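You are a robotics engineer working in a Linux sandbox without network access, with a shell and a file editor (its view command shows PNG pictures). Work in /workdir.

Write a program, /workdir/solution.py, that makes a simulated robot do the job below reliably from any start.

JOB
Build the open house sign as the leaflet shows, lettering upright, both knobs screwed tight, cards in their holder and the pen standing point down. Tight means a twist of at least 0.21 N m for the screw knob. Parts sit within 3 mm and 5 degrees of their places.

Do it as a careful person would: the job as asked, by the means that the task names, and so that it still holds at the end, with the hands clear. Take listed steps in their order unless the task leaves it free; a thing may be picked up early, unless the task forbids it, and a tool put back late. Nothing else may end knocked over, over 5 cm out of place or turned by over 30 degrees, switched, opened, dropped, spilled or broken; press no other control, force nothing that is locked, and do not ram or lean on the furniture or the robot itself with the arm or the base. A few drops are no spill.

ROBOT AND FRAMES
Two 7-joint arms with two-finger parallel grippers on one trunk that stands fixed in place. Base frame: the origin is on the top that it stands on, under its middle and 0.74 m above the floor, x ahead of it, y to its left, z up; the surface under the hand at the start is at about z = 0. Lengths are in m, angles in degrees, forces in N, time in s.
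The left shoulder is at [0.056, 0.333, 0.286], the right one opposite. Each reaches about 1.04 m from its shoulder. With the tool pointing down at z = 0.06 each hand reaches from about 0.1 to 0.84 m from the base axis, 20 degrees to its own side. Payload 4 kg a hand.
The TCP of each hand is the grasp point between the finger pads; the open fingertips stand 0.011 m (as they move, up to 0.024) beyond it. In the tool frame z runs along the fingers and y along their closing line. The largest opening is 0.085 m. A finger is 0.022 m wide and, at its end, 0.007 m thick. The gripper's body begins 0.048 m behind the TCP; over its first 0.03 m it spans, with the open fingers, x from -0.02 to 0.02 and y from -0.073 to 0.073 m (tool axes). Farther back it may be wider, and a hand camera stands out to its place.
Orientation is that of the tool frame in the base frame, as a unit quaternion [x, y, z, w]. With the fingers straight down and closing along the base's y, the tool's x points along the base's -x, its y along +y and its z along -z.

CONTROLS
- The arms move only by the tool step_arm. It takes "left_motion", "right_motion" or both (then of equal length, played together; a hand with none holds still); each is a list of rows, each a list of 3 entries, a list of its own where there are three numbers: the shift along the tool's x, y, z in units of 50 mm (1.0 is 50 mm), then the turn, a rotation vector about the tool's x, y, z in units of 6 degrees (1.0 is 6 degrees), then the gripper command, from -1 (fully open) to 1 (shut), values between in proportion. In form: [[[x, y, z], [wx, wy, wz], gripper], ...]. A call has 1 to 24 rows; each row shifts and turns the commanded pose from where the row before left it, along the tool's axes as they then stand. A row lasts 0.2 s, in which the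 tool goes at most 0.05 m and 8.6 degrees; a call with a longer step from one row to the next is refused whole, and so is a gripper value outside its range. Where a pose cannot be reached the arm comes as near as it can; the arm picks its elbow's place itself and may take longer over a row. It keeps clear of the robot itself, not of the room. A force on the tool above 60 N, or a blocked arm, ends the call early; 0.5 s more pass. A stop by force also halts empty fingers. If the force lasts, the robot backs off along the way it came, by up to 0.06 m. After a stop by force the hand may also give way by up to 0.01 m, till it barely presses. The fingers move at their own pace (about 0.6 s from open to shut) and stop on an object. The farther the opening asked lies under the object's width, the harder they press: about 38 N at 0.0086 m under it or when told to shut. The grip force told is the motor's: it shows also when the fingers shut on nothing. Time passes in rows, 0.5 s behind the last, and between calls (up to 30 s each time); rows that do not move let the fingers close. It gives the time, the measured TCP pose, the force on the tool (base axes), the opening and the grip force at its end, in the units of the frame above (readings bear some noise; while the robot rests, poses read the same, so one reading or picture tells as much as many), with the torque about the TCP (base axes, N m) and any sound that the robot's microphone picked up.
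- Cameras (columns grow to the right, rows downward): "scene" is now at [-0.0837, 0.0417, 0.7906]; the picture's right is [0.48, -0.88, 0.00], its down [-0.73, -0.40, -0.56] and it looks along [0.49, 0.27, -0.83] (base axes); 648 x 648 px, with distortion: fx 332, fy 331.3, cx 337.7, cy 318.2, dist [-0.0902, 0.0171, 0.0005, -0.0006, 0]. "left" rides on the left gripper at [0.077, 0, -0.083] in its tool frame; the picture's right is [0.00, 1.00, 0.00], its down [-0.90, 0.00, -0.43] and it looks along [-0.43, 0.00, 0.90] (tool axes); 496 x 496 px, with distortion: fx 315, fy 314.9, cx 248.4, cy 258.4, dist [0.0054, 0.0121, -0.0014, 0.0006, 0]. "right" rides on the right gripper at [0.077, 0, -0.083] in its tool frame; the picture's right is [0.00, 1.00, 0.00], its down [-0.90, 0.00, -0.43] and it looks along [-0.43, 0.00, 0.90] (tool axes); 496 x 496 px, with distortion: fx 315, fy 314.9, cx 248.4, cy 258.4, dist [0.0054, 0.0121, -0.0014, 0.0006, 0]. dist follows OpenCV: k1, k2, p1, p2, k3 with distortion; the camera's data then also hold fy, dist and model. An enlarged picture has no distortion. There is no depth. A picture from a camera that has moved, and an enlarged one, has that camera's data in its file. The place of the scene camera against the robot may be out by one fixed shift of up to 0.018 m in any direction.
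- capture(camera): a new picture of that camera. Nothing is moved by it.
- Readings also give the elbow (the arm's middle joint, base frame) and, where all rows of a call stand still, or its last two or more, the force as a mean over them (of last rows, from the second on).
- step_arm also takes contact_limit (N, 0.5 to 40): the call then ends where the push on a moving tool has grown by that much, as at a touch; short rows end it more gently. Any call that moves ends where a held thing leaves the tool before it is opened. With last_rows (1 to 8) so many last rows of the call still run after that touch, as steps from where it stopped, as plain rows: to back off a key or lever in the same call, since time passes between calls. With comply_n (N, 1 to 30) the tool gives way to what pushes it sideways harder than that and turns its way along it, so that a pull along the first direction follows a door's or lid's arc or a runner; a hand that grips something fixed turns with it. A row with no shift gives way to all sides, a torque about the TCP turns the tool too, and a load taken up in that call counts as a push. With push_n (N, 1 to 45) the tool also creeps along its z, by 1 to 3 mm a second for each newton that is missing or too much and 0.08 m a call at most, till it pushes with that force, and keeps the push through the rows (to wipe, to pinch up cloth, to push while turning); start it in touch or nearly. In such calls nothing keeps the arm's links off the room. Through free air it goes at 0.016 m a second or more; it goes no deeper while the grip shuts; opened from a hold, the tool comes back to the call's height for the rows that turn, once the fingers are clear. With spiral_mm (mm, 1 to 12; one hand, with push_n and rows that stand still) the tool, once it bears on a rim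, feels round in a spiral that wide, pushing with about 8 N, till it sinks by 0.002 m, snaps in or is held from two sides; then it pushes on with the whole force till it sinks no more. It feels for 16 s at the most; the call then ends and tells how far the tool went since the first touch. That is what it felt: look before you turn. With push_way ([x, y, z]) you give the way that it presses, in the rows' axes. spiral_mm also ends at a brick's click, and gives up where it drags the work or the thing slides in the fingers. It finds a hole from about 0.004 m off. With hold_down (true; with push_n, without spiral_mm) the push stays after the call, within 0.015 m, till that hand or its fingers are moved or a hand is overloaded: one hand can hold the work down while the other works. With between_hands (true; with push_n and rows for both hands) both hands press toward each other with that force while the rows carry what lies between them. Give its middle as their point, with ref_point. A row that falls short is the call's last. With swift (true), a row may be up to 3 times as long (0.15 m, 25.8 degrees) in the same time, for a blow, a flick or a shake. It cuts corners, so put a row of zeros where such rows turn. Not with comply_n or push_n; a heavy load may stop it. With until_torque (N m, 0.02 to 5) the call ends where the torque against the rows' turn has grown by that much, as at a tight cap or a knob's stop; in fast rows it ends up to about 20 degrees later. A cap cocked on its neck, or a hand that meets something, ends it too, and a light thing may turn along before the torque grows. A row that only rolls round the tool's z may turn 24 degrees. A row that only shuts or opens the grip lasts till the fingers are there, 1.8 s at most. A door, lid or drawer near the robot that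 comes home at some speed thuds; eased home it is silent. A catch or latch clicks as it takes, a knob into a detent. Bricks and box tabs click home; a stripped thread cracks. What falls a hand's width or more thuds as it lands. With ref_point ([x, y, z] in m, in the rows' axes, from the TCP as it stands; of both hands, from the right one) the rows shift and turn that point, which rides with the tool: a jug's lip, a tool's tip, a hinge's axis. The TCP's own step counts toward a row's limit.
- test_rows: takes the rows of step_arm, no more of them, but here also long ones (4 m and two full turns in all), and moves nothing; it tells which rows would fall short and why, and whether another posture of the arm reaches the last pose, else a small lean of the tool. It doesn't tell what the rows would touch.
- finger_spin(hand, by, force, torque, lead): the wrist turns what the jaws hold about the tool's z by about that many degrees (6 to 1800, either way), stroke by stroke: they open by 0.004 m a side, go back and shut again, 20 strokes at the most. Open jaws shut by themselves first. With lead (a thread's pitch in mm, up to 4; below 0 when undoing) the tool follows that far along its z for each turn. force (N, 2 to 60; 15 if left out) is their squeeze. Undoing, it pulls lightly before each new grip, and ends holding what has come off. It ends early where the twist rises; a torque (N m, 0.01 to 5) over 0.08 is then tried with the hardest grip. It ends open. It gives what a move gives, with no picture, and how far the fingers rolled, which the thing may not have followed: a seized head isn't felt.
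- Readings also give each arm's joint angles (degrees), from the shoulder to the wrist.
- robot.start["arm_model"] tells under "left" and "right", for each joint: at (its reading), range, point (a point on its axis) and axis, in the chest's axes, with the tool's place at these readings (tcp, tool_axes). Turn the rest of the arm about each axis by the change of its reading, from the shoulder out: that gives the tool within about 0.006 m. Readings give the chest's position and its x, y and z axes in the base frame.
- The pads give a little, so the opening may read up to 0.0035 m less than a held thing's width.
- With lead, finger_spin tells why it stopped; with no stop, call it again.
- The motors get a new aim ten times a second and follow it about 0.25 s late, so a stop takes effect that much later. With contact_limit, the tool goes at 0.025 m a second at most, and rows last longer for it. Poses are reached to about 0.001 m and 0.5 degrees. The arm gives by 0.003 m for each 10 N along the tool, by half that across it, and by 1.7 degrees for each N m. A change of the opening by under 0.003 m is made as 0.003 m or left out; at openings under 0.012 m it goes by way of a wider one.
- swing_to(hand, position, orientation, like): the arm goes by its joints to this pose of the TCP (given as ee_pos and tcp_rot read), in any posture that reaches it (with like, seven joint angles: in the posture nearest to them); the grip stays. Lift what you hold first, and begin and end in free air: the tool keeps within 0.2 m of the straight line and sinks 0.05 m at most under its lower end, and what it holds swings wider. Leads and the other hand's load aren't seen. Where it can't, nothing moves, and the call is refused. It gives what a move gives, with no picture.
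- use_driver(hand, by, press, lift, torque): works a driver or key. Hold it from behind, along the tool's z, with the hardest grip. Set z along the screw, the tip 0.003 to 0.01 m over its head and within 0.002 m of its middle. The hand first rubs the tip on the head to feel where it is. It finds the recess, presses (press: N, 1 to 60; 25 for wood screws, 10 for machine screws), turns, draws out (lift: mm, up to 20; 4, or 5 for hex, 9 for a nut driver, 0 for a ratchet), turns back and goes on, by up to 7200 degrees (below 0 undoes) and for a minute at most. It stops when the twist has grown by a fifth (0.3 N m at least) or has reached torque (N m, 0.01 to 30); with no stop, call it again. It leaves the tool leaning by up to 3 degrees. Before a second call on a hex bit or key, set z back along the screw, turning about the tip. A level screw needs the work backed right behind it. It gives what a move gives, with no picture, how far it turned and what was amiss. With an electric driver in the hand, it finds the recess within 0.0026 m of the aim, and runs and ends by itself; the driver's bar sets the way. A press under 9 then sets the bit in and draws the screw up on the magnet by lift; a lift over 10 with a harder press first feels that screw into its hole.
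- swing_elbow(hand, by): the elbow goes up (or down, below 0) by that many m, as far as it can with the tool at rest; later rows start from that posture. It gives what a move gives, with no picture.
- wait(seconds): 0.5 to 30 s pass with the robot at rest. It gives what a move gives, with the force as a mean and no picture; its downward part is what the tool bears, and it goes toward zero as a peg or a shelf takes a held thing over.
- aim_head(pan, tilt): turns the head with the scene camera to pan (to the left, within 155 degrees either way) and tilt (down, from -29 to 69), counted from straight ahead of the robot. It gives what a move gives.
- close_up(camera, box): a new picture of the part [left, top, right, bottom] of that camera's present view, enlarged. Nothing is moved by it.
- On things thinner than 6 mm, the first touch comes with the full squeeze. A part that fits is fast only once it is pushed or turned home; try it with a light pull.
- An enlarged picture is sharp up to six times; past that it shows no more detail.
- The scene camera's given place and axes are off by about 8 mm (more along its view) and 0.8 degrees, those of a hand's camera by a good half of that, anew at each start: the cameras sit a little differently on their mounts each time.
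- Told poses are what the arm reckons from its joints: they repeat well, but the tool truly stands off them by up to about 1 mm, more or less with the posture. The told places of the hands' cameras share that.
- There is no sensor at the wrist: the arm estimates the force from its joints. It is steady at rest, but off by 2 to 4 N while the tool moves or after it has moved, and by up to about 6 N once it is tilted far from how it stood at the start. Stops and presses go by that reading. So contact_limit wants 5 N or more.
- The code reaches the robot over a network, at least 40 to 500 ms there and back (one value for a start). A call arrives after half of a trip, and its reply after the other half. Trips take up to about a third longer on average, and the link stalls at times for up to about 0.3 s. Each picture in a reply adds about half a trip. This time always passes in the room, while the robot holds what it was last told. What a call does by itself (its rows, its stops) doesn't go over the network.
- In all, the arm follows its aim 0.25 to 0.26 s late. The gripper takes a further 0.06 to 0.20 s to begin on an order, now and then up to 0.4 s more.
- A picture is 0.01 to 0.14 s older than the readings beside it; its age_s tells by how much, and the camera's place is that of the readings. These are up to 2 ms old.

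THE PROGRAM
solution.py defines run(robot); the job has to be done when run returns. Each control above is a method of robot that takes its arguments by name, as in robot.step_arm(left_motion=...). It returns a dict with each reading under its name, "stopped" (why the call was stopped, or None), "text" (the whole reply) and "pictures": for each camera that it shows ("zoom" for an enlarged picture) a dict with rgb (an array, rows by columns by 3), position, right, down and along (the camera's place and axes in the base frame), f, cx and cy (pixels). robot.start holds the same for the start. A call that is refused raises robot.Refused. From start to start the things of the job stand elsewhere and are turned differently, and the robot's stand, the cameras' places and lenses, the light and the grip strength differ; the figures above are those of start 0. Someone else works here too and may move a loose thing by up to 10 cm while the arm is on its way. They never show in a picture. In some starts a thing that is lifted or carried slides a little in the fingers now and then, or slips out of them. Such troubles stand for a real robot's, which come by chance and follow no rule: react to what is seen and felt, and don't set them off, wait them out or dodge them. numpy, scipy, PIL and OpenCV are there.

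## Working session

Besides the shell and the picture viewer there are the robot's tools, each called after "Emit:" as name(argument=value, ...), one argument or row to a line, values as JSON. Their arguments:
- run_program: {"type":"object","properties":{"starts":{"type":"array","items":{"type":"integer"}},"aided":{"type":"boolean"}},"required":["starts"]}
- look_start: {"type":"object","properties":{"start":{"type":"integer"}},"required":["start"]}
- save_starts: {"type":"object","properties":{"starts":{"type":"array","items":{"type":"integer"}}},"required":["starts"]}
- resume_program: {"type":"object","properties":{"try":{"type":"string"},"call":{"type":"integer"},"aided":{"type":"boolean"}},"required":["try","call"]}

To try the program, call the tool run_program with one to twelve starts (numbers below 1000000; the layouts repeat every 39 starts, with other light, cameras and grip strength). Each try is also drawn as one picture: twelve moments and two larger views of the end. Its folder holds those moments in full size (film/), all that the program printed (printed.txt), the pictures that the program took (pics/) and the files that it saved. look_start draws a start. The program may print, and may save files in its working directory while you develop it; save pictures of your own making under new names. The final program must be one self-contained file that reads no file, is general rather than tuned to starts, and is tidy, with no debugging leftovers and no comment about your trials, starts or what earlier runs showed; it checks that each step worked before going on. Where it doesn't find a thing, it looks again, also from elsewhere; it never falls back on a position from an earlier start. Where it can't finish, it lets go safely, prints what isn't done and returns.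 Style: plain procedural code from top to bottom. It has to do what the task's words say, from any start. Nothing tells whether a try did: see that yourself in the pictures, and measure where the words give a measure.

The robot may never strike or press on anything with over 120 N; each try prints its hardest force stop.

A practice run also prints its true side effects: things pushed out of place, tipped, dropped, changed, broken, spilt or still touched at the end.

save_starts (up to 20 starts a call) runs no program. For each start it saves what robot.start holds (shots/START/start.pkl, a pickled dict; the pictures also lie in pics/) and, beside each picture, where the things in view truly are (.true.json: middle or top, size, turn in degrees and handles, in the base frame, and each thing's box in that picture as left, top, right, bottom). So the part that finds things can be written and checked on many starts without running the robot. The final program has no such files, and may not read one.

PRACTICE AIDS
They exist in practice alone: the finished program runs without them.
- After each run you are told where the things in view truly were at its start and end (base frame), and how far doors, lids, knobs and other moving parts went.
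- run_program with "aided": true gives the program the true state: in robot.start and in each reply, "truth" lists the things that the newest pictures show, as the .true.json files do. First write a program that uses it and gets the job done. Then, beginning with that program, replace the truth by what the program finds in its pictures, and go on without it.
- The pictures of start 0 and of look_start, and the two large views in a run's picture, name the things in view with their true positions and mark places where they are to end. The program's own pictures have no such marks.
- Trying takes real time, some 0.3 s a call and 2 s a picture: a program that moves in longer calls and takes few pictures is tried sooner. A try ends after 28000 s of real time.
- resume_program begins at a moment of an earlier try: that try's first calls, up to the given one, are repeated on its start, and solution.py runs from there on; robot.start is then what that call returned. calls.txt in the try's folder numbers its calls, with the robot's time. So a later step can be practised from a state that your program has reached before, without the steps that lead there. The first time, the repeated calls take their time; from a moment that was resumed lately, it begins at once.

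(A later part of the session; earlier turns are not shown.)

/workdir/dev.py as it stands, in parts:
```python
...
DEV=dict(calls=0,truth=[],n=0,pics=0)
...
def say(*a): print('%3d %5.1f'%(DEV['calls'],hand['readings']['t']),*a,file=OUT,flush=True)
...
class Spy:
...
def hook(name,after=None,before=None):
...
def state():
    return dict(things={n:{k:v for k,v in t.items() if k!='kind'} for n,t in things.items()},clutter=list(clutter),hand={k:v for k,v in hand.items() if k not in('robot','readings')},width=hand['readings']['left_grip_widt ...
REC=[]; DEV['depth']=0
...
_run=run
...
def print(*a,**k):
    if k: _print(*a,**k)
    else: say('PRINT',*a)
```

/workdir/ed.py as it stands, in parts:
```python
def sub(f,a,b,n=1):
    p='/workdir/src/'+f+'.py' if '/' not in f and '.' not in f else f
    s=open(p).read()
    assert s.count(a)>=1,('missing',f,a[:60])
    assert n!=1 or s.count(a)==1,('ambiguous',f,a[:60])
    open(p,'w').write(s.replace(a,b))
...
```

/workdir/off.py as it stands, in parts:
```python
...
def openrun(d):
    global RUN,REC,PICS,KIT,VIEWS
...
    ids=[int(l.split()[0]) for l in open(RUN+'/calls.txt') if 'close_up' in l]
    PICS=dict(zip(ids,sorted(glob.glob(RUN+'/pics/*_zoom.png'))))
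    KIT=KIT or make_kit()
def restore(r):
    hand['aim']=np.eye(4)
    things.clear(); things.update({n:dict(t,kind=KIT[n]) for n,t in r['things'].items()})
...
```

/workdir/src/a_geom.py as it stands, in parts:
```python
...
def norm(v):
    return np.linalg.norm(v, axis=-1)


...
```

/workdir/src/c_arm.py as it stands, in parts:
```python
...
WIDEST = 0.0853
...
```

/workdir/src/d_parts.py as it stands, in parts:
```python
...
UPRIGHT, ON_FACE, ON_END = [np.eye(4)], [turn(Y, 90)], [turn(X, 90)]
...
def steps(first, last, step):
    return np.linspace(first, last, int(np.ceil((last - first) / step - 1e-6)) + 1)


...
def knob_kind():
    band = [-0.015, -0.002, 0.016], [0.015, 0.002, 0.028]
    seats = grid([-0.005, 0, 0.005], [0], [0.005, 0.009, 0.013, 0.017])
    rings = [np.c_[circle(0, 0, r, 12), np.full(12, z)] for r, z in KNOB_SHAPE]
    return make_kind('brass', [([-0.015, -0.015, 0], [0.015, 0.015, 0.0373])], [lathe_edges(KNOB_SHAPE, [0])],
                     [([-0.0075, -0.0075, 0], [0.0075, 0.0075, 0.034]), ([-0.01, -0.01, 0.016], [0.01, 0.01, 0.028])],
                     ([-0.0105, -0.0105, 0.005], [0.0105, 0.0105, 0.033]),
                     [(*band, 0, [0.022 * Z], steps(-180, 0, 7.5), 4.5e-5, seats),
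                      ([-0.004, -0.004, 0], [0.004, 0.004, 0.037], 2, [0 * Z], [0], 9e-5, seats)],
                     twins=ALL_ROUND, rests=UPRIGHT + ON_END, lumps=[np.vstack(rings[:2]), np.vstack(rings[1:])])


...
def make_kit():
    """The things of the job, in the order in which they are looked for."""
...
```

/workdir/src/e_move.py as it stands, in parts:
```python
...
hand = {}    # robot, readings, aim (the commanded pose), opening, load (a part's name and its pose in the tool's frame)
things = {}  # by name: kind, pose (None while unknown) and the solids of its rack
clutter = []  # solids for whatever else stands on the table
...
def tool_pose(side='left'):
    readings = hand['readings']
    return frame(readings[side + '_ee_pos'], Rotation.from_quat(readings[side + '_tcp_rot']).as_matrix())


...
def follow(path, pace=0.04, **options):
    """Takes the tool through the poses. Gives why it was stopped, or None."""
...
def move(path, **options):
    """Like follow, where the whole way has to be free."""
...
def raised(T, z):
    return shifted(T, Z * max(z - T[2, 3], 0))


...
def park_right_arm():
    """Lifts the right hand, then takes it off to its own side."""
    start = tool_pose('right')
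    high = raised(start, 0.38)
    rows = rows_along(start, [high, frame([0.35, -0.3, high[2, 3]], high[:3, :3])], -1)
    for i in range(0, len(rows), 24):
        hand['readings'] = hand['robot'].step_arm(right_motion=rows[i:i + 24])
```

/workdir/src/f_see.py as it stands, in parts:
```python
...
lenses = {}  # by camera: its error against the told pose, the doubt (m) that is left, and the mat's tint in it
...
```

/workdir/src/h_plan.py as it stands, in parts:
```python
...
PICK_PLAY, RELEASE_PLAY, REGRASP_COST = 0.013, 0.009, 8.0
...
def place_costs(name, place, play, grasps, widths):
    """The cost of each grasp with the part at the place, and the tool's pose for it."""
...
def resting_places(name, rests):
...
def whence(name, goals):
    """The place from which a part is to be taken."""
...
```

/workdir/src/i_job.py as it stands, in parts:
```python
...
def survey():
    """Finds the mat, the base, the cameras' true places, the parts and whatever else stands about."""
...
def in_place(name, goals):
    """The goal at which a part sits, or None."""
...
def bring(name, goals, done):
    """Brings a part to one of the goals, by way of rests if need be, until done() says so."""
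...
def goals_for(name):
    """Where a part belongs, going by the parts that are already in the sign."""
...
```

```bash
cd /workdir && cat src/h_plan.py src/i_job.py
```

```text
# ---------------------------------------------------------------- choosing grasps and places

PICK_PLAY, RELEASE_PLAY, REGRASP_COST = 0.013, 0.009, 8.0


def make_place(pose, entry=0.0, hosts=(), aside=(0, 0, 0), cost=0.0, axial=False):
    """A pose for a part. entry: how deep it sinks into its hosts; aside: a step out from under an overhang."""
    way = [0 * Z, (entry + 0.008) * Z]
    if any(aside):
        way.append(way[-1] + 0.01 * Z + aside)
    return dict(pose=pose, entry=entry, hosts=hosts, way=np.array(way), cost=cost, axial=axial)


def tool_costs(tools, widths, place, play, solids):
    """What it costs to have the hand at these poses, and to come and go there; infinite where it cannot be."""
    costs = 0.7 * (1 - tools[:, 2, 2] ** 2) / tools[:, 2, 2] ** 2 + 6 * tools[:, 2, 1] ** 2
    way = np.vstack([place['way'], place['way'][-1] + 0.1 * Z])
    for shift in way:
        costs += strain(shifted(tools, shift)) * (1 if shift[2] == 0 else 0.3)
    gaps = np.where(costs < np.inf, 0.04, 0)
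    stops = [(way[0], 0)] + [(shift, play) for a, b in zip(way, way[1:])
                             for shift in np.linspace(a, b, 1 + int(np.ceil(norm(b - a) / 0.02)), endpoint=False)]
    for shift, wider in stops:
        live = gaps > 0.001
        if live.any():
            gaps[live] = np.minimum(gaps[live], clearance(shifted(tools[live], shift), balls_at(widths[live] + wider), solids))
    return np.where(gaps > 0.001, costs + (np.maximum(0.008 - gaps, 0) / 0.0025) ** 2, np.inf)


def place_costs(name, place, play, grasps, widths):
    """The cost of each grasp with the part at the place, and the tool's pose for it."""
    twins = np.array(things[name]['kind']['twins'])
    tools = place['pose'] @ twins[:, None] @ grasps
    costs = np.full(tools.shape[:2], np.inf)
    fair = (tools[..., 2, 2] < (-0.999 if place['axial'] else -0.45)) & (np.abs(tools[..., 2, 1]) < 0.5)
    if place['axial']:
        fair &= norm(grasps[:, :2, 3]) < 0.0015
    if fair.any():
        tools[..., 3, 3] = 1
        costs[fair] = tool_costs(tools[fair], np.broadcast_to(widths, fair.shape)[fair], place, play, obstacles(name))
        costs[fair] += norm(tools[fair][:, :3, 0] - hand['aim'][:3, 0]) * 0.4
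    best = np.argmin(costs, 0)
    return costs.min(0) + place['cost'], tools[best, np.arange(len(grasps))]


def free_spots(name, count=6):
    """Level spots on or by the mat with room for a part and a hand, away from where the sign is built."""
    radius = norm(things[name]['kind']['hull'][0][1])
    spots = grid(steps(-0.22, 0.22, 0.01), steps(-0.45, 0.45, 0.01)) + things['mat']['pose'][:2, 3]
    within = over('mat', spots)
    spots = spots[(np.abs(within) > radius + 0.005) & (within > -radius - 0.025)]
    tools = np.array([frame([*at, z + 0.025]) @ DOWN for at, z in zip(spots, floor_at(spots))])
    solids = [(S, half) for S, half in obstacles(name) if S[2, 3] + half[2] > MAT_TOP + 0.001]
    solids.append(solid([-0.065, -0.125, 0], [0.065, 0.125, 0.2], things['base']['pose']))
    room = clearance(tools, np.array([[0, 0, 0.01, radius + 0.005], [0, 0, -0.12, 0.06]]), solids, -1)
    merit = np.minimum(room, 0.02) + 0.01 * (floor_at(spots) > 0) - 0.05 * abs(norm(spots - SHOULDER[:2]) - 0.45)
    chosen = []
    while len(chosen) < count and merit.max() > -0.5:
        chosen.append(spots[np.argmax(merit)])
        merit[norm(spots - chosen[-1]) < 0.08] = -1
    return chosen


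def resting_places(name, rests):
    kind, places = things[name]['kind'], []
    for at in free_spots(name):
        for rest in rests:
            yaws = np.arange(0, 360 / len(kind['twins']) if rest[2, 2] > 0.99 else 360, 30.0)
            cost = 2.0 * (over('mat', at) < 0) + 3 * norm(at - things[name]['pose'][:2, 3])
            places += [make_place(pose, cost=cost) for pose in resting(kind, rest, np.tile(at, (len(yaws), 1)), yaws)]
    return places


def whence(name, goals):
    """The place from which a part is to be taken."""
    thing = things[name]
    near = min(goals, key=lambda goal: norm(goal['pose'][:3, 3] - thing['pose'][:3, 3]))
    if near['hosts'] and norm(near['pose'][:2, 3] - thing['pose'][:2, 3]) < 0.015:
        sunk = max(near['pose'][2, 3] + near['entry'] - thing['pose'][2, 3], 0)
        return make_place(thing['pose'], sunk + 0.004, aside=(near['way'][-1] - near['way'][1]) * [1, 1, 0])
    return make_place(thing['pose'], 0.035)


def plan_move(name, goals, onward):
    """Chooses a grasp and where to put the part: at a goal, or at a rest from which the goal is in reach.

    onward keeps what has been worked out about the goals and rests from call to call."""
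    kind = things[name]['kind']
    grasps = kind['grasps'], kind['widths']
    if not onward:
        onward.update(places=list(goals), grasp=[],
                      costs=[place_costs(name, goal, RELEASE_PLAY, *grasps)[0] for goal in goals])
    start = whence(name, goals)
    costs, tools = place_costs(name, start, PICK_PLAY, *grasps)
    costs += kind['costs'] + things[name]['doubts']
    if np.min(costs + onward['costs']) > 3 * REGRASP_COST and len(onward['places']) == len(goals) and kind['rests']:
        rests = resting_places(name, kind['rests'])
        at_rest = np.array([place_costs(name, rest, PICK_PLAY, *grasps)[0] for rest in rests])
        best = np.min(onward['costs'], 0)
        for _ in range(3):
            by_rest = at_rest + (at_rest + kind['costs'] + best).min(1, keepdims=True) + REGRASP_COST
            best = np.minimum(best, by_rest.min(0))
        onward['places'] += rests
        onward['costs'] += list(by_rest)
    totals = costs + onward['costs']
    totals[:, onward['grasp']] -= 4
    place, grasp = np.unravel_index(np.argmin(totals), totals.shape)
    onward['grasp'] = [grasp]
    if totals[place, grasp] == np.inf:
        raise NoGrip('there is no way to grip the ' + name)
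    return dict(tool=tools[grasp], grasp=grasp, start=start, place=onward['places'][place], cost=totals[place, grasp])


def place_for_load(places):
    """The best of the places for the part as it sits in the hand, with its pose there; None if none will do."""
    name, within = hand['load']
    width = np.array([hand['readings']['left_grip_width']])
    options = [place_costs(name, place, RELEASE_PLAY, inv(within)[None], width) + (place,) for place in places]
    cost, tool, place = min(options, key=lambda option: option[0][0])
    return dict(place, pose=tool[0] @ within) if cost[0] < np.inf else None

# ---------------------------------------------------------------- looking closely

def camera_over(spot, height, yaw):
    """The tool's pose with the camera looking straight down at a spot."""
    return frame([*spot[:2], height]) @ turn(Z, yaw) @ DOWN @ turn(Z, 90) @ inv(MOUNT)


def view_of(target, distance, yaw, slant=0):
    """An easy, clear pose of the tool from which the camera looks at a point, turned and slanted about as asked."""
    options = grid(steps(-180, 165, 15), steps(-40, 40, 10))
    tools = np.array([about(target, turn(Z, a) @ turn(Y, b)) @ camera_over(target, target[2] + distance, 0)
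                      for a, b in options])
    costs = strain(tools) + (wrap(options[:, 0] - yaw) / 30) ** 2 + ((options[:, 1] - slant) / 15) ** 2
    costs += 20 * hidden(target + 0.015 * Z, (tools @ MOUNT)[:, :3, 3], obstacles())
    costs[clearance(tools, carried_balls(), obstacles()) < 0.025] = np.inf
    if costs.min() == np.inf:
        raise Trouble('there is no place to look from')
    return tools[np.argmin(costs)]


def look_from(tool, points=None):
    travel(tool)
    settle()
    return look('left', points)


def look_around(round_number):
    """Pictures of the whole work area in front of the left arm; each round from other places."""
    turn_by, radius = [(0, 0.36), (20, 0.3), (-20, 0.42)][round_number % 3]
    views = []
    for bearing, yaw in ((50, -90), (3, 180), (-50, 90)):
        spot = SHOULDER + apply(turn(Z, bearing + turn_by), (radius + 0.04 * (bearing != 3)) * X)
        views.append(look_from(camera_over(spot, 0.55, yaw + turn_by)))
    return views


def calibrate_hand_camera():
    """Finds the mat, the base and the camera's true place on the hand. Gives the pictures of the whole work area."""
    for round_number in range(3):
        lenses['left'] = dict(error=np.eye(4), doubt=0.005, tint=None)
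        things['mat']['pose'] = things['base']['pose'] = None
        views = look_around(round_number)
        if not spot('mat', views, SHOULDER + 0.3 * X, 0.3):
            continue
        lenses['left']['tint'] = mat_tint(views)
        by_tint = [dict(view, image=view['tint'][..., :2].copy(), faint=0.1) for view in views]
        calibrate(by_tint, ['mat'], 0.007, 0.03, 0.007)
        if (spot('base', views, things['mat']['pose'][:3, 3], 0.35)
                and calibrate(views, ['mat', 'base'], 0.003, 0.005, 0.003) > 0.6):
            return views
    raise Trouble('the mat and the base were not found')


def calibrate_head_camera():
    """Finds the head camera's true place from the mat and the base, with the arm out of its way."""
    base = things['base']['pose']
    for bearing in (55, 75, 35):
        lens = lenses['scene'] = dict(error=np.eye(4), doubt=0.015, tint=None)
        travel(camera_over(SHOULDER + apply(turn(Z, bearing), 0.4 * X), 0.55, bearing - 140))
        settle()
        views = [look('scene', body_points(name), 0.05) for name in ('mat', 'base')]
        lens['tint'] = mat_tint(views[:1])
        found = spot('base', views[1:], base[:3, 3], 0.06)
        seems, things['base']['pose'] = things['base']['pose'], base
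        if found:
            seems = max(lookalikes(things['base']['kind'], seems), key=lambda pose: pose[:3, 0] @ base[:3, 0])
            lens['error'] = inv(views[0]['told']) @ base @ inv(seems) @ views[0]['told']
            calibrate(views, ['mat', 'base'], 0.015, 0.012, 0)
            if calibrate(views, ['mat', 'base'], 0.005, 0.003, 0) > 0.5:
                lens['doubt'] = 0.002
                return
    raise Trouble('the head camera does not show the base')


def survey():
    """Finds the mat, the base, the cameras' true places, the parts and whatever else stands about."""
    views = calibrate_hand_camera()
    for name in list(things)[2:]:
        spot(name, views, things['mat']['pose'][:3, 3], 0.5)
        note_rack(name)
    near = [look_from(view_of(things['base']['pose'][:3, 3], 0.25, yaw, slant), body_points('base'))
            for yaw, slant in ((90, 0), (180, -30), (-90, -10))]
    calibrate(near + views, ['base'], 0.003, 0.004, 0.003)
    calibrate(near + views, ['mat', 'base'], 0.002, 0.001, 0.002)
    lenses['left']['doubt'] = 0.0015
    calibrate_head_camera()
    for name in list(things)[2:]:
        if things[name]['pose'] is None:
            locate(name)
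    clutter[:] = find_clutter(views)


def note_rack(name):
    """A part that stands upright and was never moved stands in its rack, if its kind has one."""
    thing = things[name]
    if thing['kind']['rack'] and not thing['moved'] and thing['pose'] is not None and thing['pose'][2, 2] > 0.99:
        if name.endswith(('strip', 'panel')) and thing['pose'][:3, 0] @ things['base']['pose'][:3, 0] < 0:
            thing['pose'] = thing['pose'] @ turn(Z, 180)
        thing['rack'] = placed(thing['pose'], thing['kind']['rack'])
        thing['home'] = make_place(thing['pose'], max(S[2, 3] + half[2] for S, half in thing['rack']) - body_points(name)[:, 2].min())


def look_at(name, distance=0.26):
    """Goes to where the camera has a thing, as far as its place is known, in the middle of its view."""
    at = apply(things[name]['pose'], things[name]['kind']['middle'])
    travel(view_of(at, distance, heading(at - SHOULDER) + 180, -20))


def locate(name):
    """Measures a thing from above. If it is not where it was thought to be, looks round there, then everywhere."""
    thing, shunned = things[name], []
    move([raised(hand['aim'], 0.1)], pace=0.03)
    for attempt in range(6):
        if thing['pose'] is not None:
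            look_at(name)
            if inspect(name):
                return
            at = apply(thing['pose'], thing['kind']['middle'])
            shunned = [solid(at - 0.03, at + 0.03)] * (attempt in (2, 4))
        if attempt == 0 and thing['pose'] is not None:
            look_at(name, 0.45)
            settle()
            spot(name, [look('left')], at, 0.2)
        elif attempt < 5:
            spot(name, look_around(attempt), things['mat']['pose'][:3, 3], 0.55, shunned)
    raise Trouble('the %s was not found' % name)


def both_views(points, margin):
    settle()
    return [look(camera, points, margin) for camera in ('left', 'scene')]


def convincing(found):
    return found['share'] > 0.5 and found['share'] + found['paint'] > 0.85


def inspect(name):
    """Measures a thing with both cameras from where the hand is now. Tells whether it was seen."""
    thing = things[name]
    kind, expected = thing['kind'], thing['pose']
    views = both_views(body_points(name), 0.012 if thing['sure'] else 0.03)
    found = fit_thing(name, expected, views, [0.002] * 3 + [2] * 3, 0.003)
    if not thing['sure'] or found['share'] < 0.7 or not convincing(found):
        near = search(name, views, kind['lies'], apply(expected, kind['middle']), 0.04)
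        starts = [expected] + [pose for score, pose in near[:5 if kind['lumps'] else 2] if score > 0.6 * near[0][0]]
        guesses = [guess for start in starts for guess in lookalikes(kind, start)]
        other = best_fit(name, guesses, views, [0.004, 0.004, 0.0015, 3, 3, 6], 0.005)
        other = fit_thing(name, other['pose'], views, [0.003] * 3 + [4] * 3, 0.002)
        found = other if other['score'] > found['score'] + 0.05 * thing['sure'] else found
    level = levelled(kind, found['pose'])
    if level is not None:
        other = fit_thing(name, level, views, [0.003, 0.003, 0, 0, 0, 3], 0.004)
        found = other if other['score'] > found['score'] - 0.15 else found
    thing['sure'] = convincing(found)
    if thing['sure']:
        thing['pose'] = found['pose']
        note_rack(name)
    return thing['sure']


def confirm(name):
    """Checks with the hand's camera that a thing is still where it was measured, and trims that place."""
    thing = things[name]
    settle()
    found = fit_thing(name, thing['pose'], [look('left', body_points(name))], [0.001, 0.001, 0, 0, 0, 1], 0.003)
    thing['sure'] = convincing(found)
    if thing['sure']:
        thing['pose'] = found['pose']
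    return thing['sure']


def measure_load(hosts=()):
    """Measures how the part sits in the fingers, and gives the shift by which its hosts look to be off."""
    name, within = hand['load']
    thing = things[name]
    thing['pose'] = hand['aim'] @ within
    views = both_views(body_points(name), 0.025)
    check_load()
    tool, sigma = views[0]['told'] @ inv(MOUNT), [0.002, 0.0004, 0.002, 0.4, 2, 0.4]
    thing['pose'] = tool @ within
    found = fit_thing(name, thing['pose'], views, sigma, 0.003, tool, hosts)
    if found['share'] < 0.7:
        slips = grid([-0.006, 0, 0.006], [0], [0, 0.006, 0.012], [0], [-20, -10, 0, 10, 20], [0])
        pads = frame(0.012 * Z)
        guesses = [tool @ pads @ nudge(slip) @ inv(pads) @ within for slip in slips]
        thing['pose'] = best_fit(name, guesses, views, sigma, 0.005, tool)['pose']
        other = fit_thing(name, thing['pose'], views, sigma, 0.002, tool, hosts)
        found = other if other['score'] > found['score'] + 0.08 else found
    if found['share'] < 0.45:
        raise Trouble('the %s is not seen in the hand' % name)
    thing['pose'] = found['pose']
    hand['load'] = name, inv(tool) @ found['pose']
    return found['shift'] * (found['host_share'] > 0.5)


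# ---------------------------------------------------------------- taking and placing

def check_load():
    name = hand['load'][0]
    if abs(hand['readings']['left_grip_width'] - things[name]['width']) > 0.0035:
        raise Trouble('the %s is not rightly in the fingers' % name)


def hover_over(name, tool, width):
    """The tool's pose raised until the fingers are well above a part."""
    lowest = apply(tool, balls_at(width)[:, :3])[:, 2].min()
    return shifted(tool, Z * (body_points(name)[:, 2].max() + 0.028 - lowest))


def take(name, goals):
    """Goes over a part, measures it, grips it and lifts it. Gives the place where it is to go."""
    thing, onward, seen = things[name], {}, False
    if not thing['sure']:
        locate(name)
    for _ in range(6):
        plan = plan_move(name, goals, onward)
        width = thing['kind']['widths'][plan['grasp']]
        hover = hover_over(name, plan['tool'], width)
        hover = raised(shifted(hover, plan['start']['way'][-1] * [1, 1, 0]), plan['tool'][2, 3] + plan['start']['way'][-1, 2])
        off = offset(inv(hand['aim']) @ hover)
        if seen and norm(off[:3]) < 0.025 and norm(off[3:]) < 16:
            break
        hand['opening'] = min(width + PICK_PLAY, WIDEST)
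        travel(hover)
        seen = confirm(name) or inspect(name)
        if not seen:
            locate(name)
    else:
        raise Trouble('the %s could not be measured' % name)
    thing['doubts'] = thing['doubts'] + 2.0 * (norm((thing['kind']['grasps'] - thing['kind']['grasps'][plan['grasp']]).reshape(-1, 16)) < 0.3)
    hand['opening'] = min(width + PICK_PLAY, WIDEST)
    way = [shifted(plan['tool'], shift) for shift in plan['start']['way']]
    move([hover] + way[:1:-1])
    stopped = follow(way[1::-1], contact_limit=10)
    if norm(hand['aim'][:3, 3] - plan['tool'][:3, 3]) > 0.002:
        raise Trouble('the fingers met something on the way to the %s: %s' % (name, stopped))
    thing.update(width=width, moved=True)
    hand['load'] = name, inv(plan['tool']) @ thing['pose']
    set_opening(0)
    check_load()
    move(way[1:], pace=0.015)
    return plan['place']


def holding_at(pose):
    return pose @ inv(hand['load'][1])


def lower_into(place, shift):
    """Lowers the part to its seat. Gives how far short of the seat it stopped."""
    seat = shifted(place['pose'], shift)
    if place['entry'] > 0.04:
        if follow([holding_at(shifted(seat, Z * (place['entry'] - 0.036)))], contact_limit=7):
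            return place['entry']
        before = hand['load'][1]
        measure_load()
        if norm(offset(inv(before) @ hand['load'][1])[3:]) > 2:
            return place['entry']
    follow([holding_at(shifted(seat, -0.003 * Z))], contact_limit=7)
    return (tool_pose() @ hand['load'][1])[2, 3] - seat[2, 3]


def put(name, place):
    """Carries the part to a place, lines it up, lowers it and lets go."""
    way = place['way']
    travel(holding_at(shifted(place['pose'], way[-1] + 0.006 * Z)))
    if len(way) > 2:
        move([holding_at(shifted(place['pose'], way[1] + 0.006 * Z))], pace=0.015)
    for attempt, feel in enumerate([(0, 0, 0), (0, 0, 0), (0, 0.001, 0), (0, -0.001, 0), (0.001, 0, 0), (-0.001, 0, 0)]):
        shift = measure_load(place['hosts']) + feel
        if place_for_load([place]) is None:
            raise Trouble('the %s has slipped too far in the fingers' % name)
        above = holding_at(shifted(place['pose'], shift + way[1] - 0.004 * Z))
        move([raised(above, hand['aim'][2, 3]), above], pace=0.01)
        settle()
        shift[:2] += np.clip((above[:3, 3] - tool_pose()[:3, 3])[:2], -0.002, 0.002)
        short = lower_into(place, shift)
        check_load()
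        if short < (0.003 if place['entry'] < 0.01 else 0.3 * min(place['entry'], 0.02)) or not place['entry']:
            return
        move([raised(hand['aim'], above[2, 3] + 0.008)], pace=0.015)
    raise Trouble('the %s does not go in' % name)


def let_go(place):
    """Opens the fingers and leaves along the place's way."""
    name, within = hand['load']
    things[name].update(pose=tool_pose() @ within, sure=True)
    set_opening(things[name]['width'] + RELEASE_PLAY)
    hand['load'] = None
    way = [shifted(hand['aim'], shift) for shift in place['way'][1:]]
    top = hover_over(name, way[-1], things[name]['width'])[2, 3]
    move(way + [raised(way[-1], top)], pace=0.02)


def screw_tight(name):
    """Turns the knob down on its stud until the twist is enough."""
    for _ in range(4):
        hand['readings'] = hand['robot'].finger_spin(hand='left', by=1800, force=20, torque=0.28, lead=1.25)
        hand['aim'] = tool_pose()
        if hand['readings']['stopped']:
            break


def in_place(name, goals):
    """The goal at which a part sits, or None."""
    kind, pose = things[name]['kind'], things[name]['pose']
    for goal in goals:
        for twin in kind['twins']:
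            there = goal['pose'] @ twin
            turned = angle(pose[:3, 2], there[:3, 2]) if kind['twins'] is ALL_ROUND else norm(offset(inv(there) @ pose)[3:])
            if norm(apply(pose, kind['middle']) - apply(there, kind['middle'])) < 0.0028 and turned < 4:
                return goal
    return None


def recover(name):
    """After a trouble: lets go of a part that is not rightly held, and gets the hand out into free air."""
    settle()
    hand['aim'] = tool_pose()
    if hand['load'] and abs(hand['readings']['left_grip_width'] - things[name]['width']) > 0.0035:
        things[name]['pose'] = tool_pose() @ hand['load'][1]
        hand['load'] = None
        set_opening(max(hand['readings']['left_grip_width'], things[name]['width']) + RELEASE_PLAY)
    things[name]['sure'] = False
    follow([shifted(hand['aim'], 0.04 * Z)], pace=0.015, contact_limit=15)


def bring(name, goals, done):
    """Brings a part to one of the goals, by way of rests if need be, until done() says so."""
    thing, last_trouble = things[name], None
    for _ in range(9):
        try:
            if hand['load']:
                fallback = [thing['home']] if 'home' in thing else resting_places(name, thing['kind']['rests'])
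                place = place_for_load(fallback)
            else:
                place = place_for_load([take(name, goals)]) or place_for_load(goals)
            if place is None:
                raise Trouble('the %s cannot be put down as it is held' % name)
            put(name, place)
            if place['axial']:
                screw_tight(name)
            let_go(place)
            if not inspect(name):
                locate(name)
            if done():
                return
        except Trouble as trouble:
            recover(name)
            if isinstance(trouble, NoGrip) and isinstance(last_trouble, NoGrip):
                raise
            print('%s; trying again' % trouble)
            last_trouble = trouble
    raise Trouble('the %s is not in its place' % name)


# ---------------------------------------------------------------- the job

def goals_for(name):
    """Where a part belongs, going by the parts that are already in the sign."""
    base = things['base']['pose']
    posts = ('first post', 'second post')
    if name in posts:
        seats = [base @ frame([POST_X, -POST_Y, 0]), base @ frame([POST_X, POST_Y, 0]) @ turn(Z, 180)]
        other = things[posts[name == posts[0]]]['pose']
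        return [make_place(seat, 0.018, ['base']) for seat in seats if norm(seat[:3, 3] - other[:3, 3]) > 0.02]
    tops = [apply(things[post]['pose'], POST_HEIGHT * Z) for post in posts]
    if name.endswith('knob'):
        other = things['second knob' if name == 'first knob' else 'first knob']['pose']
        return [make_place(frame([*top[:2], base[2, 3] + POST_HEIGHT + 0.01]), 0.01, [post, 'rail'], axial=True)
                for post, top in zip(posts, tops) if norm(top - other[:3, 3]) > 0.03]
    if name == 'pen':
        return [make_place(base @ frame(PEN_HOLE), 0.026, ['base'])]
    if name in ('holder', 'cards'):
        seat, entry, host = base @ frame(RECESS), 0.006, 'base'
        if name == 'cards':
            holder = things['holder']['pose']
            seat, entry, host = frame([*apply(holder, 0.028 * Z)[:2], seat[2, 3] + 0.003], base[:3, :3]), 0.025, 'holder'
        return [make_place(seat @ turn(Y, -lean), entry, [host], -0.02 * base[:3, 0], 0.2 * lean ** 2)
                for lean in (0, 2.5, 5)]
    height = {'green strip': 0, 'red panel': 0.03, 'blue strip': 0.116, 'rail': POST_HEIGHT}[name]
    line = (tops[1] - tops[0]) * np.sign((tops[1] - tops[0]) @ base[:3, 1])
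    seat = frame([*np.mean(tops, 0)[:2], base[2, 3] + height]) @ turn(Z, heading(line) - 90)
    return [make_place(seat, POST_HEIGHT + 0.02 - height, posts)]


def run(robot):
    hand.update(robot=robot, readings=robot.start, opening=WIDEST, load=None)
    hand['aim'] = tool_pose()
    things.update({name: dict(kind=kind, pose=None, rack=[], sure=False, moved=False, doubts=0.0)
                   for name, kind in make_kit().items()})
    order = ['first post', 'second post', 'green strip', 'red panel', 'blue strip', 'rail',
             'first knob', 'second knob', 'holder', 'cards', 'pen']
    try:
        park_right_arm()
        move([raised(hand['aim'], 0.42)])
        survey()
        for name in ('first knob', 'second knob'):
            try:
                bring(name, resting_places(name, UPRIGHT), lambda: things[name]['pose'][2, 2] > 0.98)
            except NoGrip:
                print('The %s is left lying until there is more room.' % name)
        while order:
            goals = goals_for(order[0])
            bring(order[0], goals, lambda: in_place(order[0], goals))
            order.pop(0)
    except Trouble as trouble:
        print('Stopped: %s. Not in place: %s.' % (trouble, ', '.join(order)))
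    follow([raised(hand['aim'], 0.38)], contact_limit=20)
```

```bash
cd /workdir && cat off.py dev.py ed.py lg sh.py build.sh && ./lg 016 0 24 | cut -c1-170 | tail -40
```

```text
# offline helpers: exec(open('off.py').read())
import glob
for f in sorted(glob.glob('/workdir/src/[a-z]_*.py')): exec(compile(open(f).read(),f,'exec'))
import pickle,json,sys,time
from PIL import Image
np.set_printoptions(precision=3,suppress=True,linewidth=200)
hand.update(load=None)
def loadpic(path):
    p=json.load(open(path[:-4]+'.json')); p['rgb']=np.array(Image.open(path).convert('RGB')); return p
def rgb_of(view): return (view['image']*5)**2-10
def overlay(view,items,scale=1,step=4):
    rgb=rgb_of(view)
    im=np.clip(rgb*(220/np.percentile(rgb,99))*(0.6+0.4*view['open'][...,None]),0,255).astype(np.uint8)
    im=cv2.resize(im,None,fx=scale,fy=scale,interpolation=cv2.INTER_CUBIC)
    for model,M,screens in items:
        pts,al=edge_points(view,model,M,screens,step)
        for u,v in (project(view,apply(M,pts))+0.5)*scale-0.5: cv2.circle(im,(int(u*16),int(v*16)),10,(0,255,255),-1,cv2.LINE_AA,4)
    return im
def show_all(view,scale=1,step=4):
    return overlay(view,[(t['kind'],into_camera(view)@t['pose'],screens(view,n)) for n,t in things.items() if t['pose'] is not None],scale,step)
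def tile(ims,cols,out,size=None):
    if size: ims=[cv2.resize(m,(size,size),interpolation=cv2.INTER_AREA) for m in ims]
    h,w=ims[0].shape[:2]; W=np.zeros((h*((len(ims)+cols-1)//cols),w*cols,3),np.uint8)
    for i,m in enumerate(ims): W[h*(i//cols):h*(i//cols+1),w*(i%cols):w*(i%cols+1)]=m
    Image.fromarray(W).save(out)
def brief(name,pose):
    k=things[name]['kind']; m=apply(pose,k['middle'])
    return '(%.4f %.4f %.4f yaw %.1f tilt %.1f)'%(*m,heading(pose[:3,1]),angle(pose[:3,2],Z))
KIT=None
def openrun(d):
    global RUN,REC,PICS,KIT,VIEWS
    RUN=sorted(glob.glob('/workdir/runs/'+d+'*'))[0]; REC,VIEWS=pickle.load(open(RUN+'/rec.pkl','rb'))
    ids=[int(l.split()[0]) for l in open(RUN+'/calls.txt') if 'close_up' in l]
    PICS=dict(zip(ids,sorted(glob.glob(RUN+'/pics/*_zoom.png'))))
    KIT=KIT or make_kit()
def restore(r):
    hand['aim']=np.eye(4)
    things.clear(); things.update({n:dict(t,kind=KIT[n]) for n,t in r['things'].items()})
    clutter[:]=r['clutter']; lenses.update({k:dict(v) for k,v in r['lenses'].items()}); hand.update(r['hand']); hand['readings']={'left_grip_width':r['width']}
def view_at(i):
    cam,blind,lens=VIEWS[i]; keep=lenses.get(cam); lenses[cam]=lens
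    v=make_view(loadpic(PICS[i]),cam,blind); v['id']=i; lenses[cam]=keep or lens; return v
def fits(i): return [r for r in REC if r['what']=='fit' and i in r['views']]
def shot(i,k=-1,others=False):
    r=fits(i)[k]; restore(r); v=view_at(i); things[r['name']]['pose']=r['result']['pose']
    names=[n for n in things if things[n]['pose'] is not None] if others else [r['name'],*r['hosts']]
    im=overlay(v,[(things[n]['kind'],into_camera(v)@things[n]['pose'],screens(v,n)) for n in names],1,6)
    cv2.putText(im,'%d %.2f'%(i,r['result']['share']),(5,30),0,1,(255,255,0),2); return im

# ================= development hooks
import pickle, time, os, traceback
OUT=open('log.txt','w'); np.set_printoptions(precision=2,suppress=True,linewidth=220)
DEV=dict(calls=0,truth=[],n=0,pics=0)
TRUE={'first post':'grooved post','second post':'grooved post','green strip':'green sign strip','red panel':'red sign panel','blue strip':'blue sign strip','rail':'cap rail','first knob':'screw knob','second knob':'screw knob','holder':'card holder','cards':'business card pack','pen':'guest pen','base':'sign base'}
def say(*a): print('%3d %5.1f'%(DEV['calls'],hand['readings']['t']),*a,file=OUT,flush=True)
def brief(name,pose):
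    k=things[name]['kind']; m=apply(pose,k['middle']+([0,0,0.001] if 'post' in name else 0))
    s='(%.4f %.4f %.4f y%.1f t%.1f)'%(*m,heading(pose[:3,1] if abs(pose[2,2])>.8 else pose[:3,2]),angle(pose[:3,2],Z))
    c=[t for t in DEV['truth'] if t['name']==TRUE.get(name)]
    if c:
        t=min(c,key=lambda t:norm(m-t['centre'])); s+=' err%s T[y%g t%g]'%(((m-t['centre'])*1e3).round(1),t['yaw'],t['tilt'])
    return s
def mm(T): return (offset(T)*[1e3,1e3,1e3,1,1,1]).round(1)
class Spy:
    def __init__(s,r): s.r=r; s.start=r.start; s.Refused=r.Refused
    def __getattr__(s,k):
        def f(**a):
            try: out=getattr(s.r,k)(**a)
            except s.r.Refused as e: DEV['calls']+=1; say('REFUSED',k,e); raise
            DEV['calls']+=1
            if out.get('truth'): DEV['truth']=out['truth']
            if k=='close_up': DEV['pics']+=1
            if out.get('stopped'): say('   stop:',k,'contact' if 'as much as was asked' in out['stopped'] else out['stopped'][:110],'F',out.get('left_wrist_force'),'w',out.get('left_grip_width'))
            if k=='finger_spin': say('   spin:',[l for l in out['text'].split('\n') if not l.startswith(('right','chest','head','left_j','left_el','left_tcp'))])
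            if k.startswith('swing'): say('   swing',hand['readings']['left_joint angles'],'->',out['left_joint angles'])
            snd=[v for kk,v in out.items() if 'sound' in kk or 'heard' in kk]
            if snd: say('   SOUND',snd)
            return out
        return f
def hook(name,after=None,before=None):
    f=globals()[name]
    def g(*a,**k):
        if before: before(*a,**k)
        t=time.process_time()
        try: r=f(*a,**k)
        except Trouble as e:
            if not getattr(e,'said',0): say('TROUBLE in',name,':',e); e.said=1
            raise
        DEV['dt']=time.process_time()-t
        if after: after(r,*a,**k)
        return r
    globals()[name]=g
_make_view=make_view
VIEWS={}
def make_view(picture,camera,blind):
    v=_make_view(picture,camera,blind); v['id']=DEV['calls']; VIEWS[v['id']]=(camera,[b.astype(np.float32) for b in blind],dict(lenses[camera])); return v
def state():
    return dict(things={n:{k:v for k,v in t.items() if k!='kind'} for n,t in things.items()},clutter=list(clutter),hand={k:v for k,v in hand.items() if k not in('robot','readings')},width=hand['readings']['left_grip_width'],truth=DEV['truth'],call=DEV['calls'],lenses={k:dict(v) for k,v in lenses.items()})
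REC=[]; DEV['depth']=0
def show_fit(r,name,guesses,views,sigma,reach,axes=None,hosts=()):
    if len(views)<3: say('   fit',name,'pic',views[0]['id'],'n',len(guesses),'sh %.2f p %.2f'%(r['share'],r['paint']),brief(name,r['pose']),'host %.2f'%r['host_share'] if hosts else '')
    REC.append(dict(state(),what='fit',name=name,result=r,guesses=guesses,views=[v['id'] for v in views],sigma=sigma,reach=reach,axes=axes,hosts=hosts))
def bf_after(*a): DEV['depth']=0; show_fit(*a)
hook('best_fit',bf_after,lambda *a:DEV.update(depth=1))
hook('fit_thing',lambda r,name,guess,*a:DEV['depth'] or show_fit(r,name,[guess],*a))
hook('spot',lambda r,name,*a:say('spot',name,r and brief(name,things[name]['pose']),'%.1fs'%DEV['dt']))
hook('calibrate',lambda r,v,*a:say('calibrate %.2f'%r,mm(lenses[v[0]['camera']]['error']),brief('base',things['base']['pose']) if things['base']['pose'] is not None else ''))
def tl(T): return '(%.3f %.3f %.3f lean %.0f cam %.0f)'%(*T[:3,3],angle(T[:3,2],-Z),heading(T[:3,0]))
def plan_after(r,name,goals,onward):
    say('plan',name,'cost %.1f'%r['cost'],'tool',tl(r['tool']),'grasp',mm(things[name]['kind']['grasps'][r['grasp']])[:3],'to',r['place']['pose'][:3,3].round(3).tolist(),'t%.0f'%angle(r['place']['pose'][:3,2],Z),'%.1fs'%DEV['dt'])
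hook('plan_move',plan_after,lambda name,goals,onward:REC.append(dict(state(),what='plan',name=name,goals=goals)))
def ml_before(*a): DEV['within']=hand['load'][1]
hook('measure_load',lambda r,*a:say('load moved',mm(hand['load'][1]@inv(DEV['within'])),'host shift',(r*1e3).round(1),'w',hand['readings']['left_grip_width']),ml_before)
hook('lower_into',lambda r,*a:say('lowered short %.1f'%(r*1e3),tl(tool_pose()),'F',hand['readings']['left_wrist_force']))
hook('bring',None,lambda name,*a:say('=== bring',name))
hook('set_opening',lambda r,w:say('grip %.3f -> %.4f'%(w,r),hand['readings']['left_finger_force']))
hook('in_place',lambda r,name,goals:say('in place' if r else 'NOT IN PLACE',name,mm(inv(min(goals,key=lambda g:norm(g['pose'][:3,3]-things[name]['pose'][:3,3]))['pose'])@things[name]['pose'])))
for _n in ('take','put','move','route','locate','inspect'): hook(_n)
_run=run
def run(robot):
    try: _run(Spy(robot))
    except Exception: traceback.print_exc(file=OUT); OUT.flush(); raise
    finally: pickle.dump((REC,VIEWS),open('rec.pkl','wb')); say('END cpu %.0f pics %d'%(time.process_time(),DEV['pics']))
_print=print
def print(*a,**k):
    if k: _print(*a,**k)
    else: say('PRINT',*a)
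def sub(f,a,b,n=1):
    p='/workdir/src/'+f+'.py' if '/' not in f and '.' not in f else f
    s=open(p).read()
    assert s.count(a)>=1,('missing',f,a[:60])
    assert n!=1 or s.count(a)==1,('ambiguous',f,a[:60])
    open(p,'w').write(s.replace(a,b))
def fn(f,name,new):
    import re
    p='/workdir/src/'+f+'.py'; s=open(p).read()
    m=re.search(r'^def '+name+r'\(.*?(?=^\S|\Z)',s[s.index('def '+name+'('):],re.S|re.M) 
    i=s.index('\ndef '+name+'(')+1
    m=re.search(r'\n\n\n(?=\S)|\n\Z',s[i:])
    open(p,'w').write(s[:i]+new.strip('\n')+s[i+m.start():])
#!/bin/bash
# lg RUN [from_call] [to_call]
awk -v a=${2:-24} -v b=${3:-99999} '($1+0>=a && $1+0<=b) || $1+0==0' /workdir/runs/$1*/log.txt | grep -v " swing " | cut -c1-210
exec(open('/workdir/off.py').read())
openrun(sys.argv[1]); ids=[int(a) for a in sys.argv[4:]]
tile([shot(i,others=len(ids)<3) for i in ids],int(sys.argv[2]),'/workdir/a.png',int(sys.argv[3]))
#!/bin/sh
# usage: build.sh [devfile]  -> solution.py
cat src/[a-z]_*.py $1 > solution.py
 11  22.0 spot mat (0.3585 0.3889 0.0040 y90.0 t0.0) 0.7s
 11  22.0 calibrate 0.58 [ 0.1 -0.9 -5.  -0.1  0.2 -0.2] 
 11  22.0 spot base (0.2957 0.3906 0.0210 y90.1 t0.0) 1.0s
 11  22.0 calibrate 0.85 [ 0.7 -0.1 -3.5 -0.1  0.2 -0.3] (0.2955 0.3902 0.0210 y90.1 t0.0)
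 11  22.0 spot leaflet (0.5962 0.3963 0.1334 y90.2 t31.0) 0.4s
 11  22.0 spot rail (0.4311 0.3897 0.0250 y-90.0 t0.0) err[ 1.1 -0.3  0. ] T[y-90 t0] 0.4s
 11  22.0 spot first post (0.4558 0.6002 0.0985 y90.6 t0.0) err[ 0.8  0.2 -2.5] T[y90 t0] 0.4s
 11  22.0 spot second post (0.4552 0.6907 0.0985 y179.5 t0.0) err[ 0.2  0.7 -2.5] T[y-90 t0] 0.4s
 11  22.0 spot red panel (0.3905 0.6451 0.0510 y-89.8 t0.0) err[0.5 0.1 0. ] T[y-90 t0] 0.2s
 11  22.0 spot green strip (0.3238 0.6428 0.0230 y90.0 t0.0) err[-1.2 -2.2  0. ] T[y-90 t0] 0.4s
 11  22.0 spot blue strip (0.2599 0.6434 0.0230 y90.0 t0.0) err[-0.1 -1.6  0. ] T[y-90 t0] 0.4s
 11  22.0 spot pen (0.4259 0.1554 0.0720 y88.3 t0.0) err[0.9 0.4 0. ] T[y-90 t0] 0.5s
 11  22.0 spot first knob (0.2281 0.1684 0.0241 y-45.1 t100.0) err[-0.9 -0.6  1.1] T[y-148 t90] 0.2s
 11  22.0 spot second knob (0.4413 0.2361 0.0227 y-179.8 t90.0) err[ 1.3 -0.9 -0.3] T[y60 t90] 0.2s
 11  22.0 spot holder (0.2134 0.0028 0.0140 y149.4 t0.0) err[ 6.4 -1.2  0. ] T[y148 t0] 0.8s
 11  22.0 spot cards (0.3407 0.1053 0.0335 y-90.2 t0.0) err[ 0.7  0.3 -0.5] T[y-90 t0] 0.2s
 21  47.8 calibrate 0.89 [ 1.8 -0.1 -2.1 -0.1  0.1 -0.3] (0.2957 0.3900 0.0210 y90.1 t0.0) err[0.7 0.  0. ] T[y-90 t0]
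 21  47.8 calibrate 0.90 [ 1.9  0.  -2.1 -0.1  0.  -0.3] (0.2957 0.3900 0.0210 y90.1 t0.0) err[0.7 0.  0. ] T[y-90 t0]
```

```bash
cd /workdir && ./lg 016 22 130 | cut -c1-170 | grep -v "fit " | head -60; cat > t1.py <<'E'
exec(open('off.py').read())
openrun('016')
r=[r for r in REC if r['what']=='plan' and r['name']=='first knob'][-1]
restore(r); name='first knob'; kind=things[name]['kind']
goal=r['goals'][0]
print(goal['pose'])
g=kind['grasps']
ax=(np.abs(g[:,2,2])>0.999)&(norm(g[:,:2,3])<0.0015)
print(len(g),ax.sum()); print(g[ax][:,:3,3],g[ax][:,2,2],kind['widths'][ax])
c,t=place_costs(name,goal,RELEASE_PLAY,g,kind['widths']); print(c[ax])
c,t=place_costs(name,whence(name,r['goals']),PICK_PLAY,g,kind['widths']); print(c[ax])
E
python t1.py
```

```text
 26  56.3 spot base (0.3050 0.3985 0.0210 y87.5 t0.0) 0.6s
 26  56.3 calibrate 0.87 [ 0.6  2.7  2.5 -0.3  0.1  0. ] (0.2957 0.3900 0.0210 y90.1 t0.0)
 26  56.3 calibrate 0.87 [ 0.3  2.5  2.5 -0.3  0.2  0. ] (0.2957 0.3900 0.0210 y90.1 t0.0)
 26  56.3 === bring first knob
 33  68.7 plan first knob cost 12.2 tool (0.236 0.156 0.037 lean 57 cam 152) grasp [ 0.  15.6 30.5] to [0.256, 0.15, 0.008] t0 1.2s
 38  81.6 plan first knob cost 7.7 tool (0.237 0.156 0.037 lean 57 cam 152) grasp [ 0.  15.6 30.5] to [0.256, 0.15, 0.008] t0 0.0s
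 41  87.4 grip 0.000 -> 0.0300 24.8
 50 103.9 load moved [  3.3   0.1   1.5   0.2 -10.7  -0.2] host shift [0. 0. 0.] w 0.03
 53 107.8    stop: step_arm contact F [1.5, 0.7, 2.1] w 0.03
 54 110.0 lowered short 0.3 (0.267 0.157 0.042 lean 34 cam 30) F [1.7, 0.6, 1.5]
 55 111.0 grip 0.039 -> 0.0388 0.1
 59 113.4 === bring second knob
 64 119.4 plan second knob cost 14.4 tool (0.441 0.235 0.040 lean 0 cam 89) grasp [-17.    5.   18.5] to [0.447, 0.214, 0.023] t90 4.7s
 68 132.1 plan second knob cost 9.7 tool (0.441 0.234 0.040 lean 0 cam 90) grasp [-17.    5.   18.5] to [0.447, 0.214, 0.023] t90 0.0s
 71 137.3 grip 0.000 -> 0.0368 24.8
 79 148.1 load moved [  4.7   0.1   1.9  -0.1 -19.6   0.2] host shift [0. 0. 0.] w 0.0368
 82 152.9 lowered short -2.4 (0.448 0.235 0.037 lean 20 cam -30) F [0.8, -0.5, 1.3]
 83 153.9 grip 0.046 -> 0.0463 0.1
 87 156.3 plan second knob cost 4.5 tool (0.462 0.241 0.038 lean 45 cam -121) grasp [ 0.  15.6 30.5] to [0.456, 0.23, 0.008] t0 1.2s
 93 168.6 plan second knob cost -0.0 tool (0.463 0.241 0.038 lean 45 cam -120) grasp [ 0.  15.6 30.5] to [0.456, 0.23, 0.008] t0 0.0s
 96 173.9 grip 0.000 -> 0.0300 24.7
104 185.6 load moved [ 0.7  0.2 -0.4  0.   0.2  0. ] host shift [0. 0. 0.] w 0.03
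107 188.1    stop: step_arm contact F [0.9, 1.5, 1.2] w 0.03
108 190.4 lowered short 0.0 (0.467 0.220 0.039 lean 45 cam -45) F [0.7, 1.5, 1.5]
109 191.4 grip 0.039 -> 0.0388 0.1
113 193.8 === bring first post
119 200.8 plan first post cost 0.4 tool (0.454 0.599 0.154 lean 0 cam 1) grasp [  0.   0. 130.] to [0.331, 0.292, 0.034] t0 0.0s
122 205.6 plan first post cost -3.8 tool (0.454 0.600 0.154 lean 0 cam 2) grasp [  0.   0. 130.] to [0.331, 0.292, 0.034] t0 0.0s
125 211.8 grip 0.000 -> 0.0200 25.0
[[1.    0.    0.    0.331]
 [0.    1.    0.    0.292]
 [0.    0.    1.    0.191]
 [0.    0.    0.    1.   ]]
608 8
[[0.    0.    0.017]
 [0.    0.    0.013]
 [0.    0.    0.009]
 [0.    0.    0.005]
 [0.    0.    0.017]
 [0.    0.    0.013]
 [0.    0.    0.009]
 [0.    0.    0.005]] [1. 1. 1. 1. 1. 1. 1. 1.] [0.03 0.03 0.03 0.03 0.03 0.03 0.03 0.03]
[inf inf inf inf inf inf inf inf]
[inf inf inf inf inf inf inf inf]
```

```bash
cd /workdir && cat > e1.py <<'E'
exec(open('ed.py').read())
sub('d_parts',"band = [-0.015, -0.002, 0.016], [0.015, 0.002, 0.028]","band = [-0.015, -0.0025, 0.0155], [0.015, 0.0025, 0.0285]")
sub('d_parts',"steps(-180, 0, 7.5), 4.5e-5, seats)","steps(-180, 0, 7.5), 5.5e-5, seats)")
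E
python e1.py; python t1.py | tail -22; tail -5 runs/016_start7/calls.txt; grep -n "" runs/016_start7/calls.txt | sed -n 345,352p | cut -c1-200
```

```text
 [0.    1.    0.    0.292]
 [0.    0.    1.    0.191]
 [0.    0.    0.    1.   ]]
616 16
[[0.    0.    0.017]
 [0.    0.    0.013]
 [0.    0.    0.009]
 [0.    0.    0.005]
 [0.    0.    0.017]
 [0.    0.    0.013]
 [0.    0.    0.009]
 [0.    0.    0.005]
 [0.    0.    0.027]
 [0.    0.    0.031]
 [0.    0.    0.035]
 [0.    0.    0.039]
 [0.    0.    0.027]
 [0.    0.    0.031]
 [0.    0.    0.035]
 [0.    0.    0.039]] [ 1.  1.  1.  1.  1.  1.  1.  1. -1. -1. -1. -1. -1. -1. -1. -1.] [0.03 0.03 0.03 0.03 0.03 0.03 0.03 0.03 0.03 0.03 0.03 0.03 0.03 0.03 0.03 0.03]
[  inf   inf   inf   inf   inf   inf   inf   inf 2.015 0.226 0.038 0.038 2.015 0.226 0.038 0.038]
[  inf   inf   inf   inf   inf   inf   inf   inf 4.766 1.101 0.871 0.74  4.766 1.101 0.871 0.74 ]
356 499.4 s close_up
357 499.5 s close_up
358 504.9 s wait
359 507.1 s step_arm
360 514.0 s step_arm
345:345 481.8 s step_arm
346:346 482.8 s wait
347:347 482.9 s close_up
348:348 483.0 s close_up
349:349 488.0 s wait
350:350 490.1 s step_arm
351:351 490.9 s step_arm
352:352 496.3 s step_arm
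```

```bash
cd /workdir && cat > e1.py <<'E'
exec(open('ed.py').read())
s=open('src/i_job.py').read()
i=s.index('def run(robot):')
s=s[:i]+'''def stand_knobs_up():
    """Stands the knobs on their feet while there is still room to get at them from the side."""
    for name in ('first knob', 'second knob'):
        try:
            bring(name, resting_places(name, UPRIGHT), lambda: things[name]['pose'][2, 2] > 0.98)
        except NoGrip:
            print('The %s is left lying until there is more room.' % name)


def build():
    for name in ORDER:
        if not things[name]['done']:
            goals = goals_for(name)
            bring(name, goals, lambda: in_place(name, goals))
            things[name]['done'] = True


def run(robot):
    hand.update(robot=robot, readings=robot.start, opening=WIDEST, load=None)
    hand['aim'] = tool_pose()
    things.update({name: dict(kind=kind, pose=None, rack=[], sure=False, moved=False, done=False, doubts=0.0)
                   for name, kind in make_kit().items()})
    try:
        park_right_arm()
        move([raised(hand['aim'], 0.42)])
        survey()
        stand_knobs_up()
        build()
    except Trouble as trouble:
        print('Stopped: %s. Not in place: %s.' % (trouble, ', '.join(name for name in ORDER if not things[name]['done'])))
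    follow([raised(hand['aim'], 0.38)], contact_limit=20)
'''
s=s.replace('''# ---------------------------------------------------------------- the job
''','''# ---------------------------------------------------------------- the job

ORDER = ['first post', 'second post', 'green strip', 'red panel', 'blue strip', 'rail',
         'first knob', 'second knob', 'holder', 'cards', 'pen']

''')
open('src/i_job.py','w').write(s)
sub('dev.py',"hook('bring',None,lambda name,*a:say('=== bring',name))","hook('bring',None,lambda name,*a:(say('=== bring',name),REC.append(dict(state(),what='bring',name=name))))")
sub('dev.py',"""    try: _run(Spy(robot))
""","""    try:
        if robot.start['t']>0: resume(Spy(robot))
        else: pickle.dump(robot.start['pictures'],open('first.pkl','wb')); _run(Spy(robot))
""")
sub('dev.py',"_run=run\n","""_run=run
def resume(robot):
    import glob
    d,call=open('/workdir/resume.txt').read().split(); d=glob.glob('/workdir/runs/'+d+'*')[0]
    r=[r for r in pickle.load(open(d+'/rec.pkl','rb'))[0] if r['call']==int(call) and r['what'] in('bring','plan')][0]
    first=pickle.load(open(d+'/first.pkl','rb')); pickle.dump(first,open('first.pkl','wb'))
    kit=make_kit(); things.update({n:dict(t,kind=kit[n],doubts=0.0,done=n in ORDER[:ORDER.index(r['name'])] and t['moved']) for n,t in r['things'].items()})
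    clutter[:]=r['clutter']; lenses.update(r['lenses']); hand.update(r['hand'],robot=robot,readings=robot.start)
    robot.start=dict(robot.start,pictures=first); DEV['calls']=int(call)
    try: build()
    except Trouble as e: say('STOPPED',e)
    follow([raised(hand['aim'], 0.38)], contact_limit=20)
""")
E
python e1.py; ./build.sh dev.py; echo "016 348" > resume.txt; python -c "
import pickle
s=pickle.load(open('shots/7/start.pkl','rb')); pickle.dump(s['pictures'],open('runs/016_start7/first.pkl','wb')); print(s['pictures'].keys())"
```

```text
dict_keys(['scene', 'right', 'left'])
```

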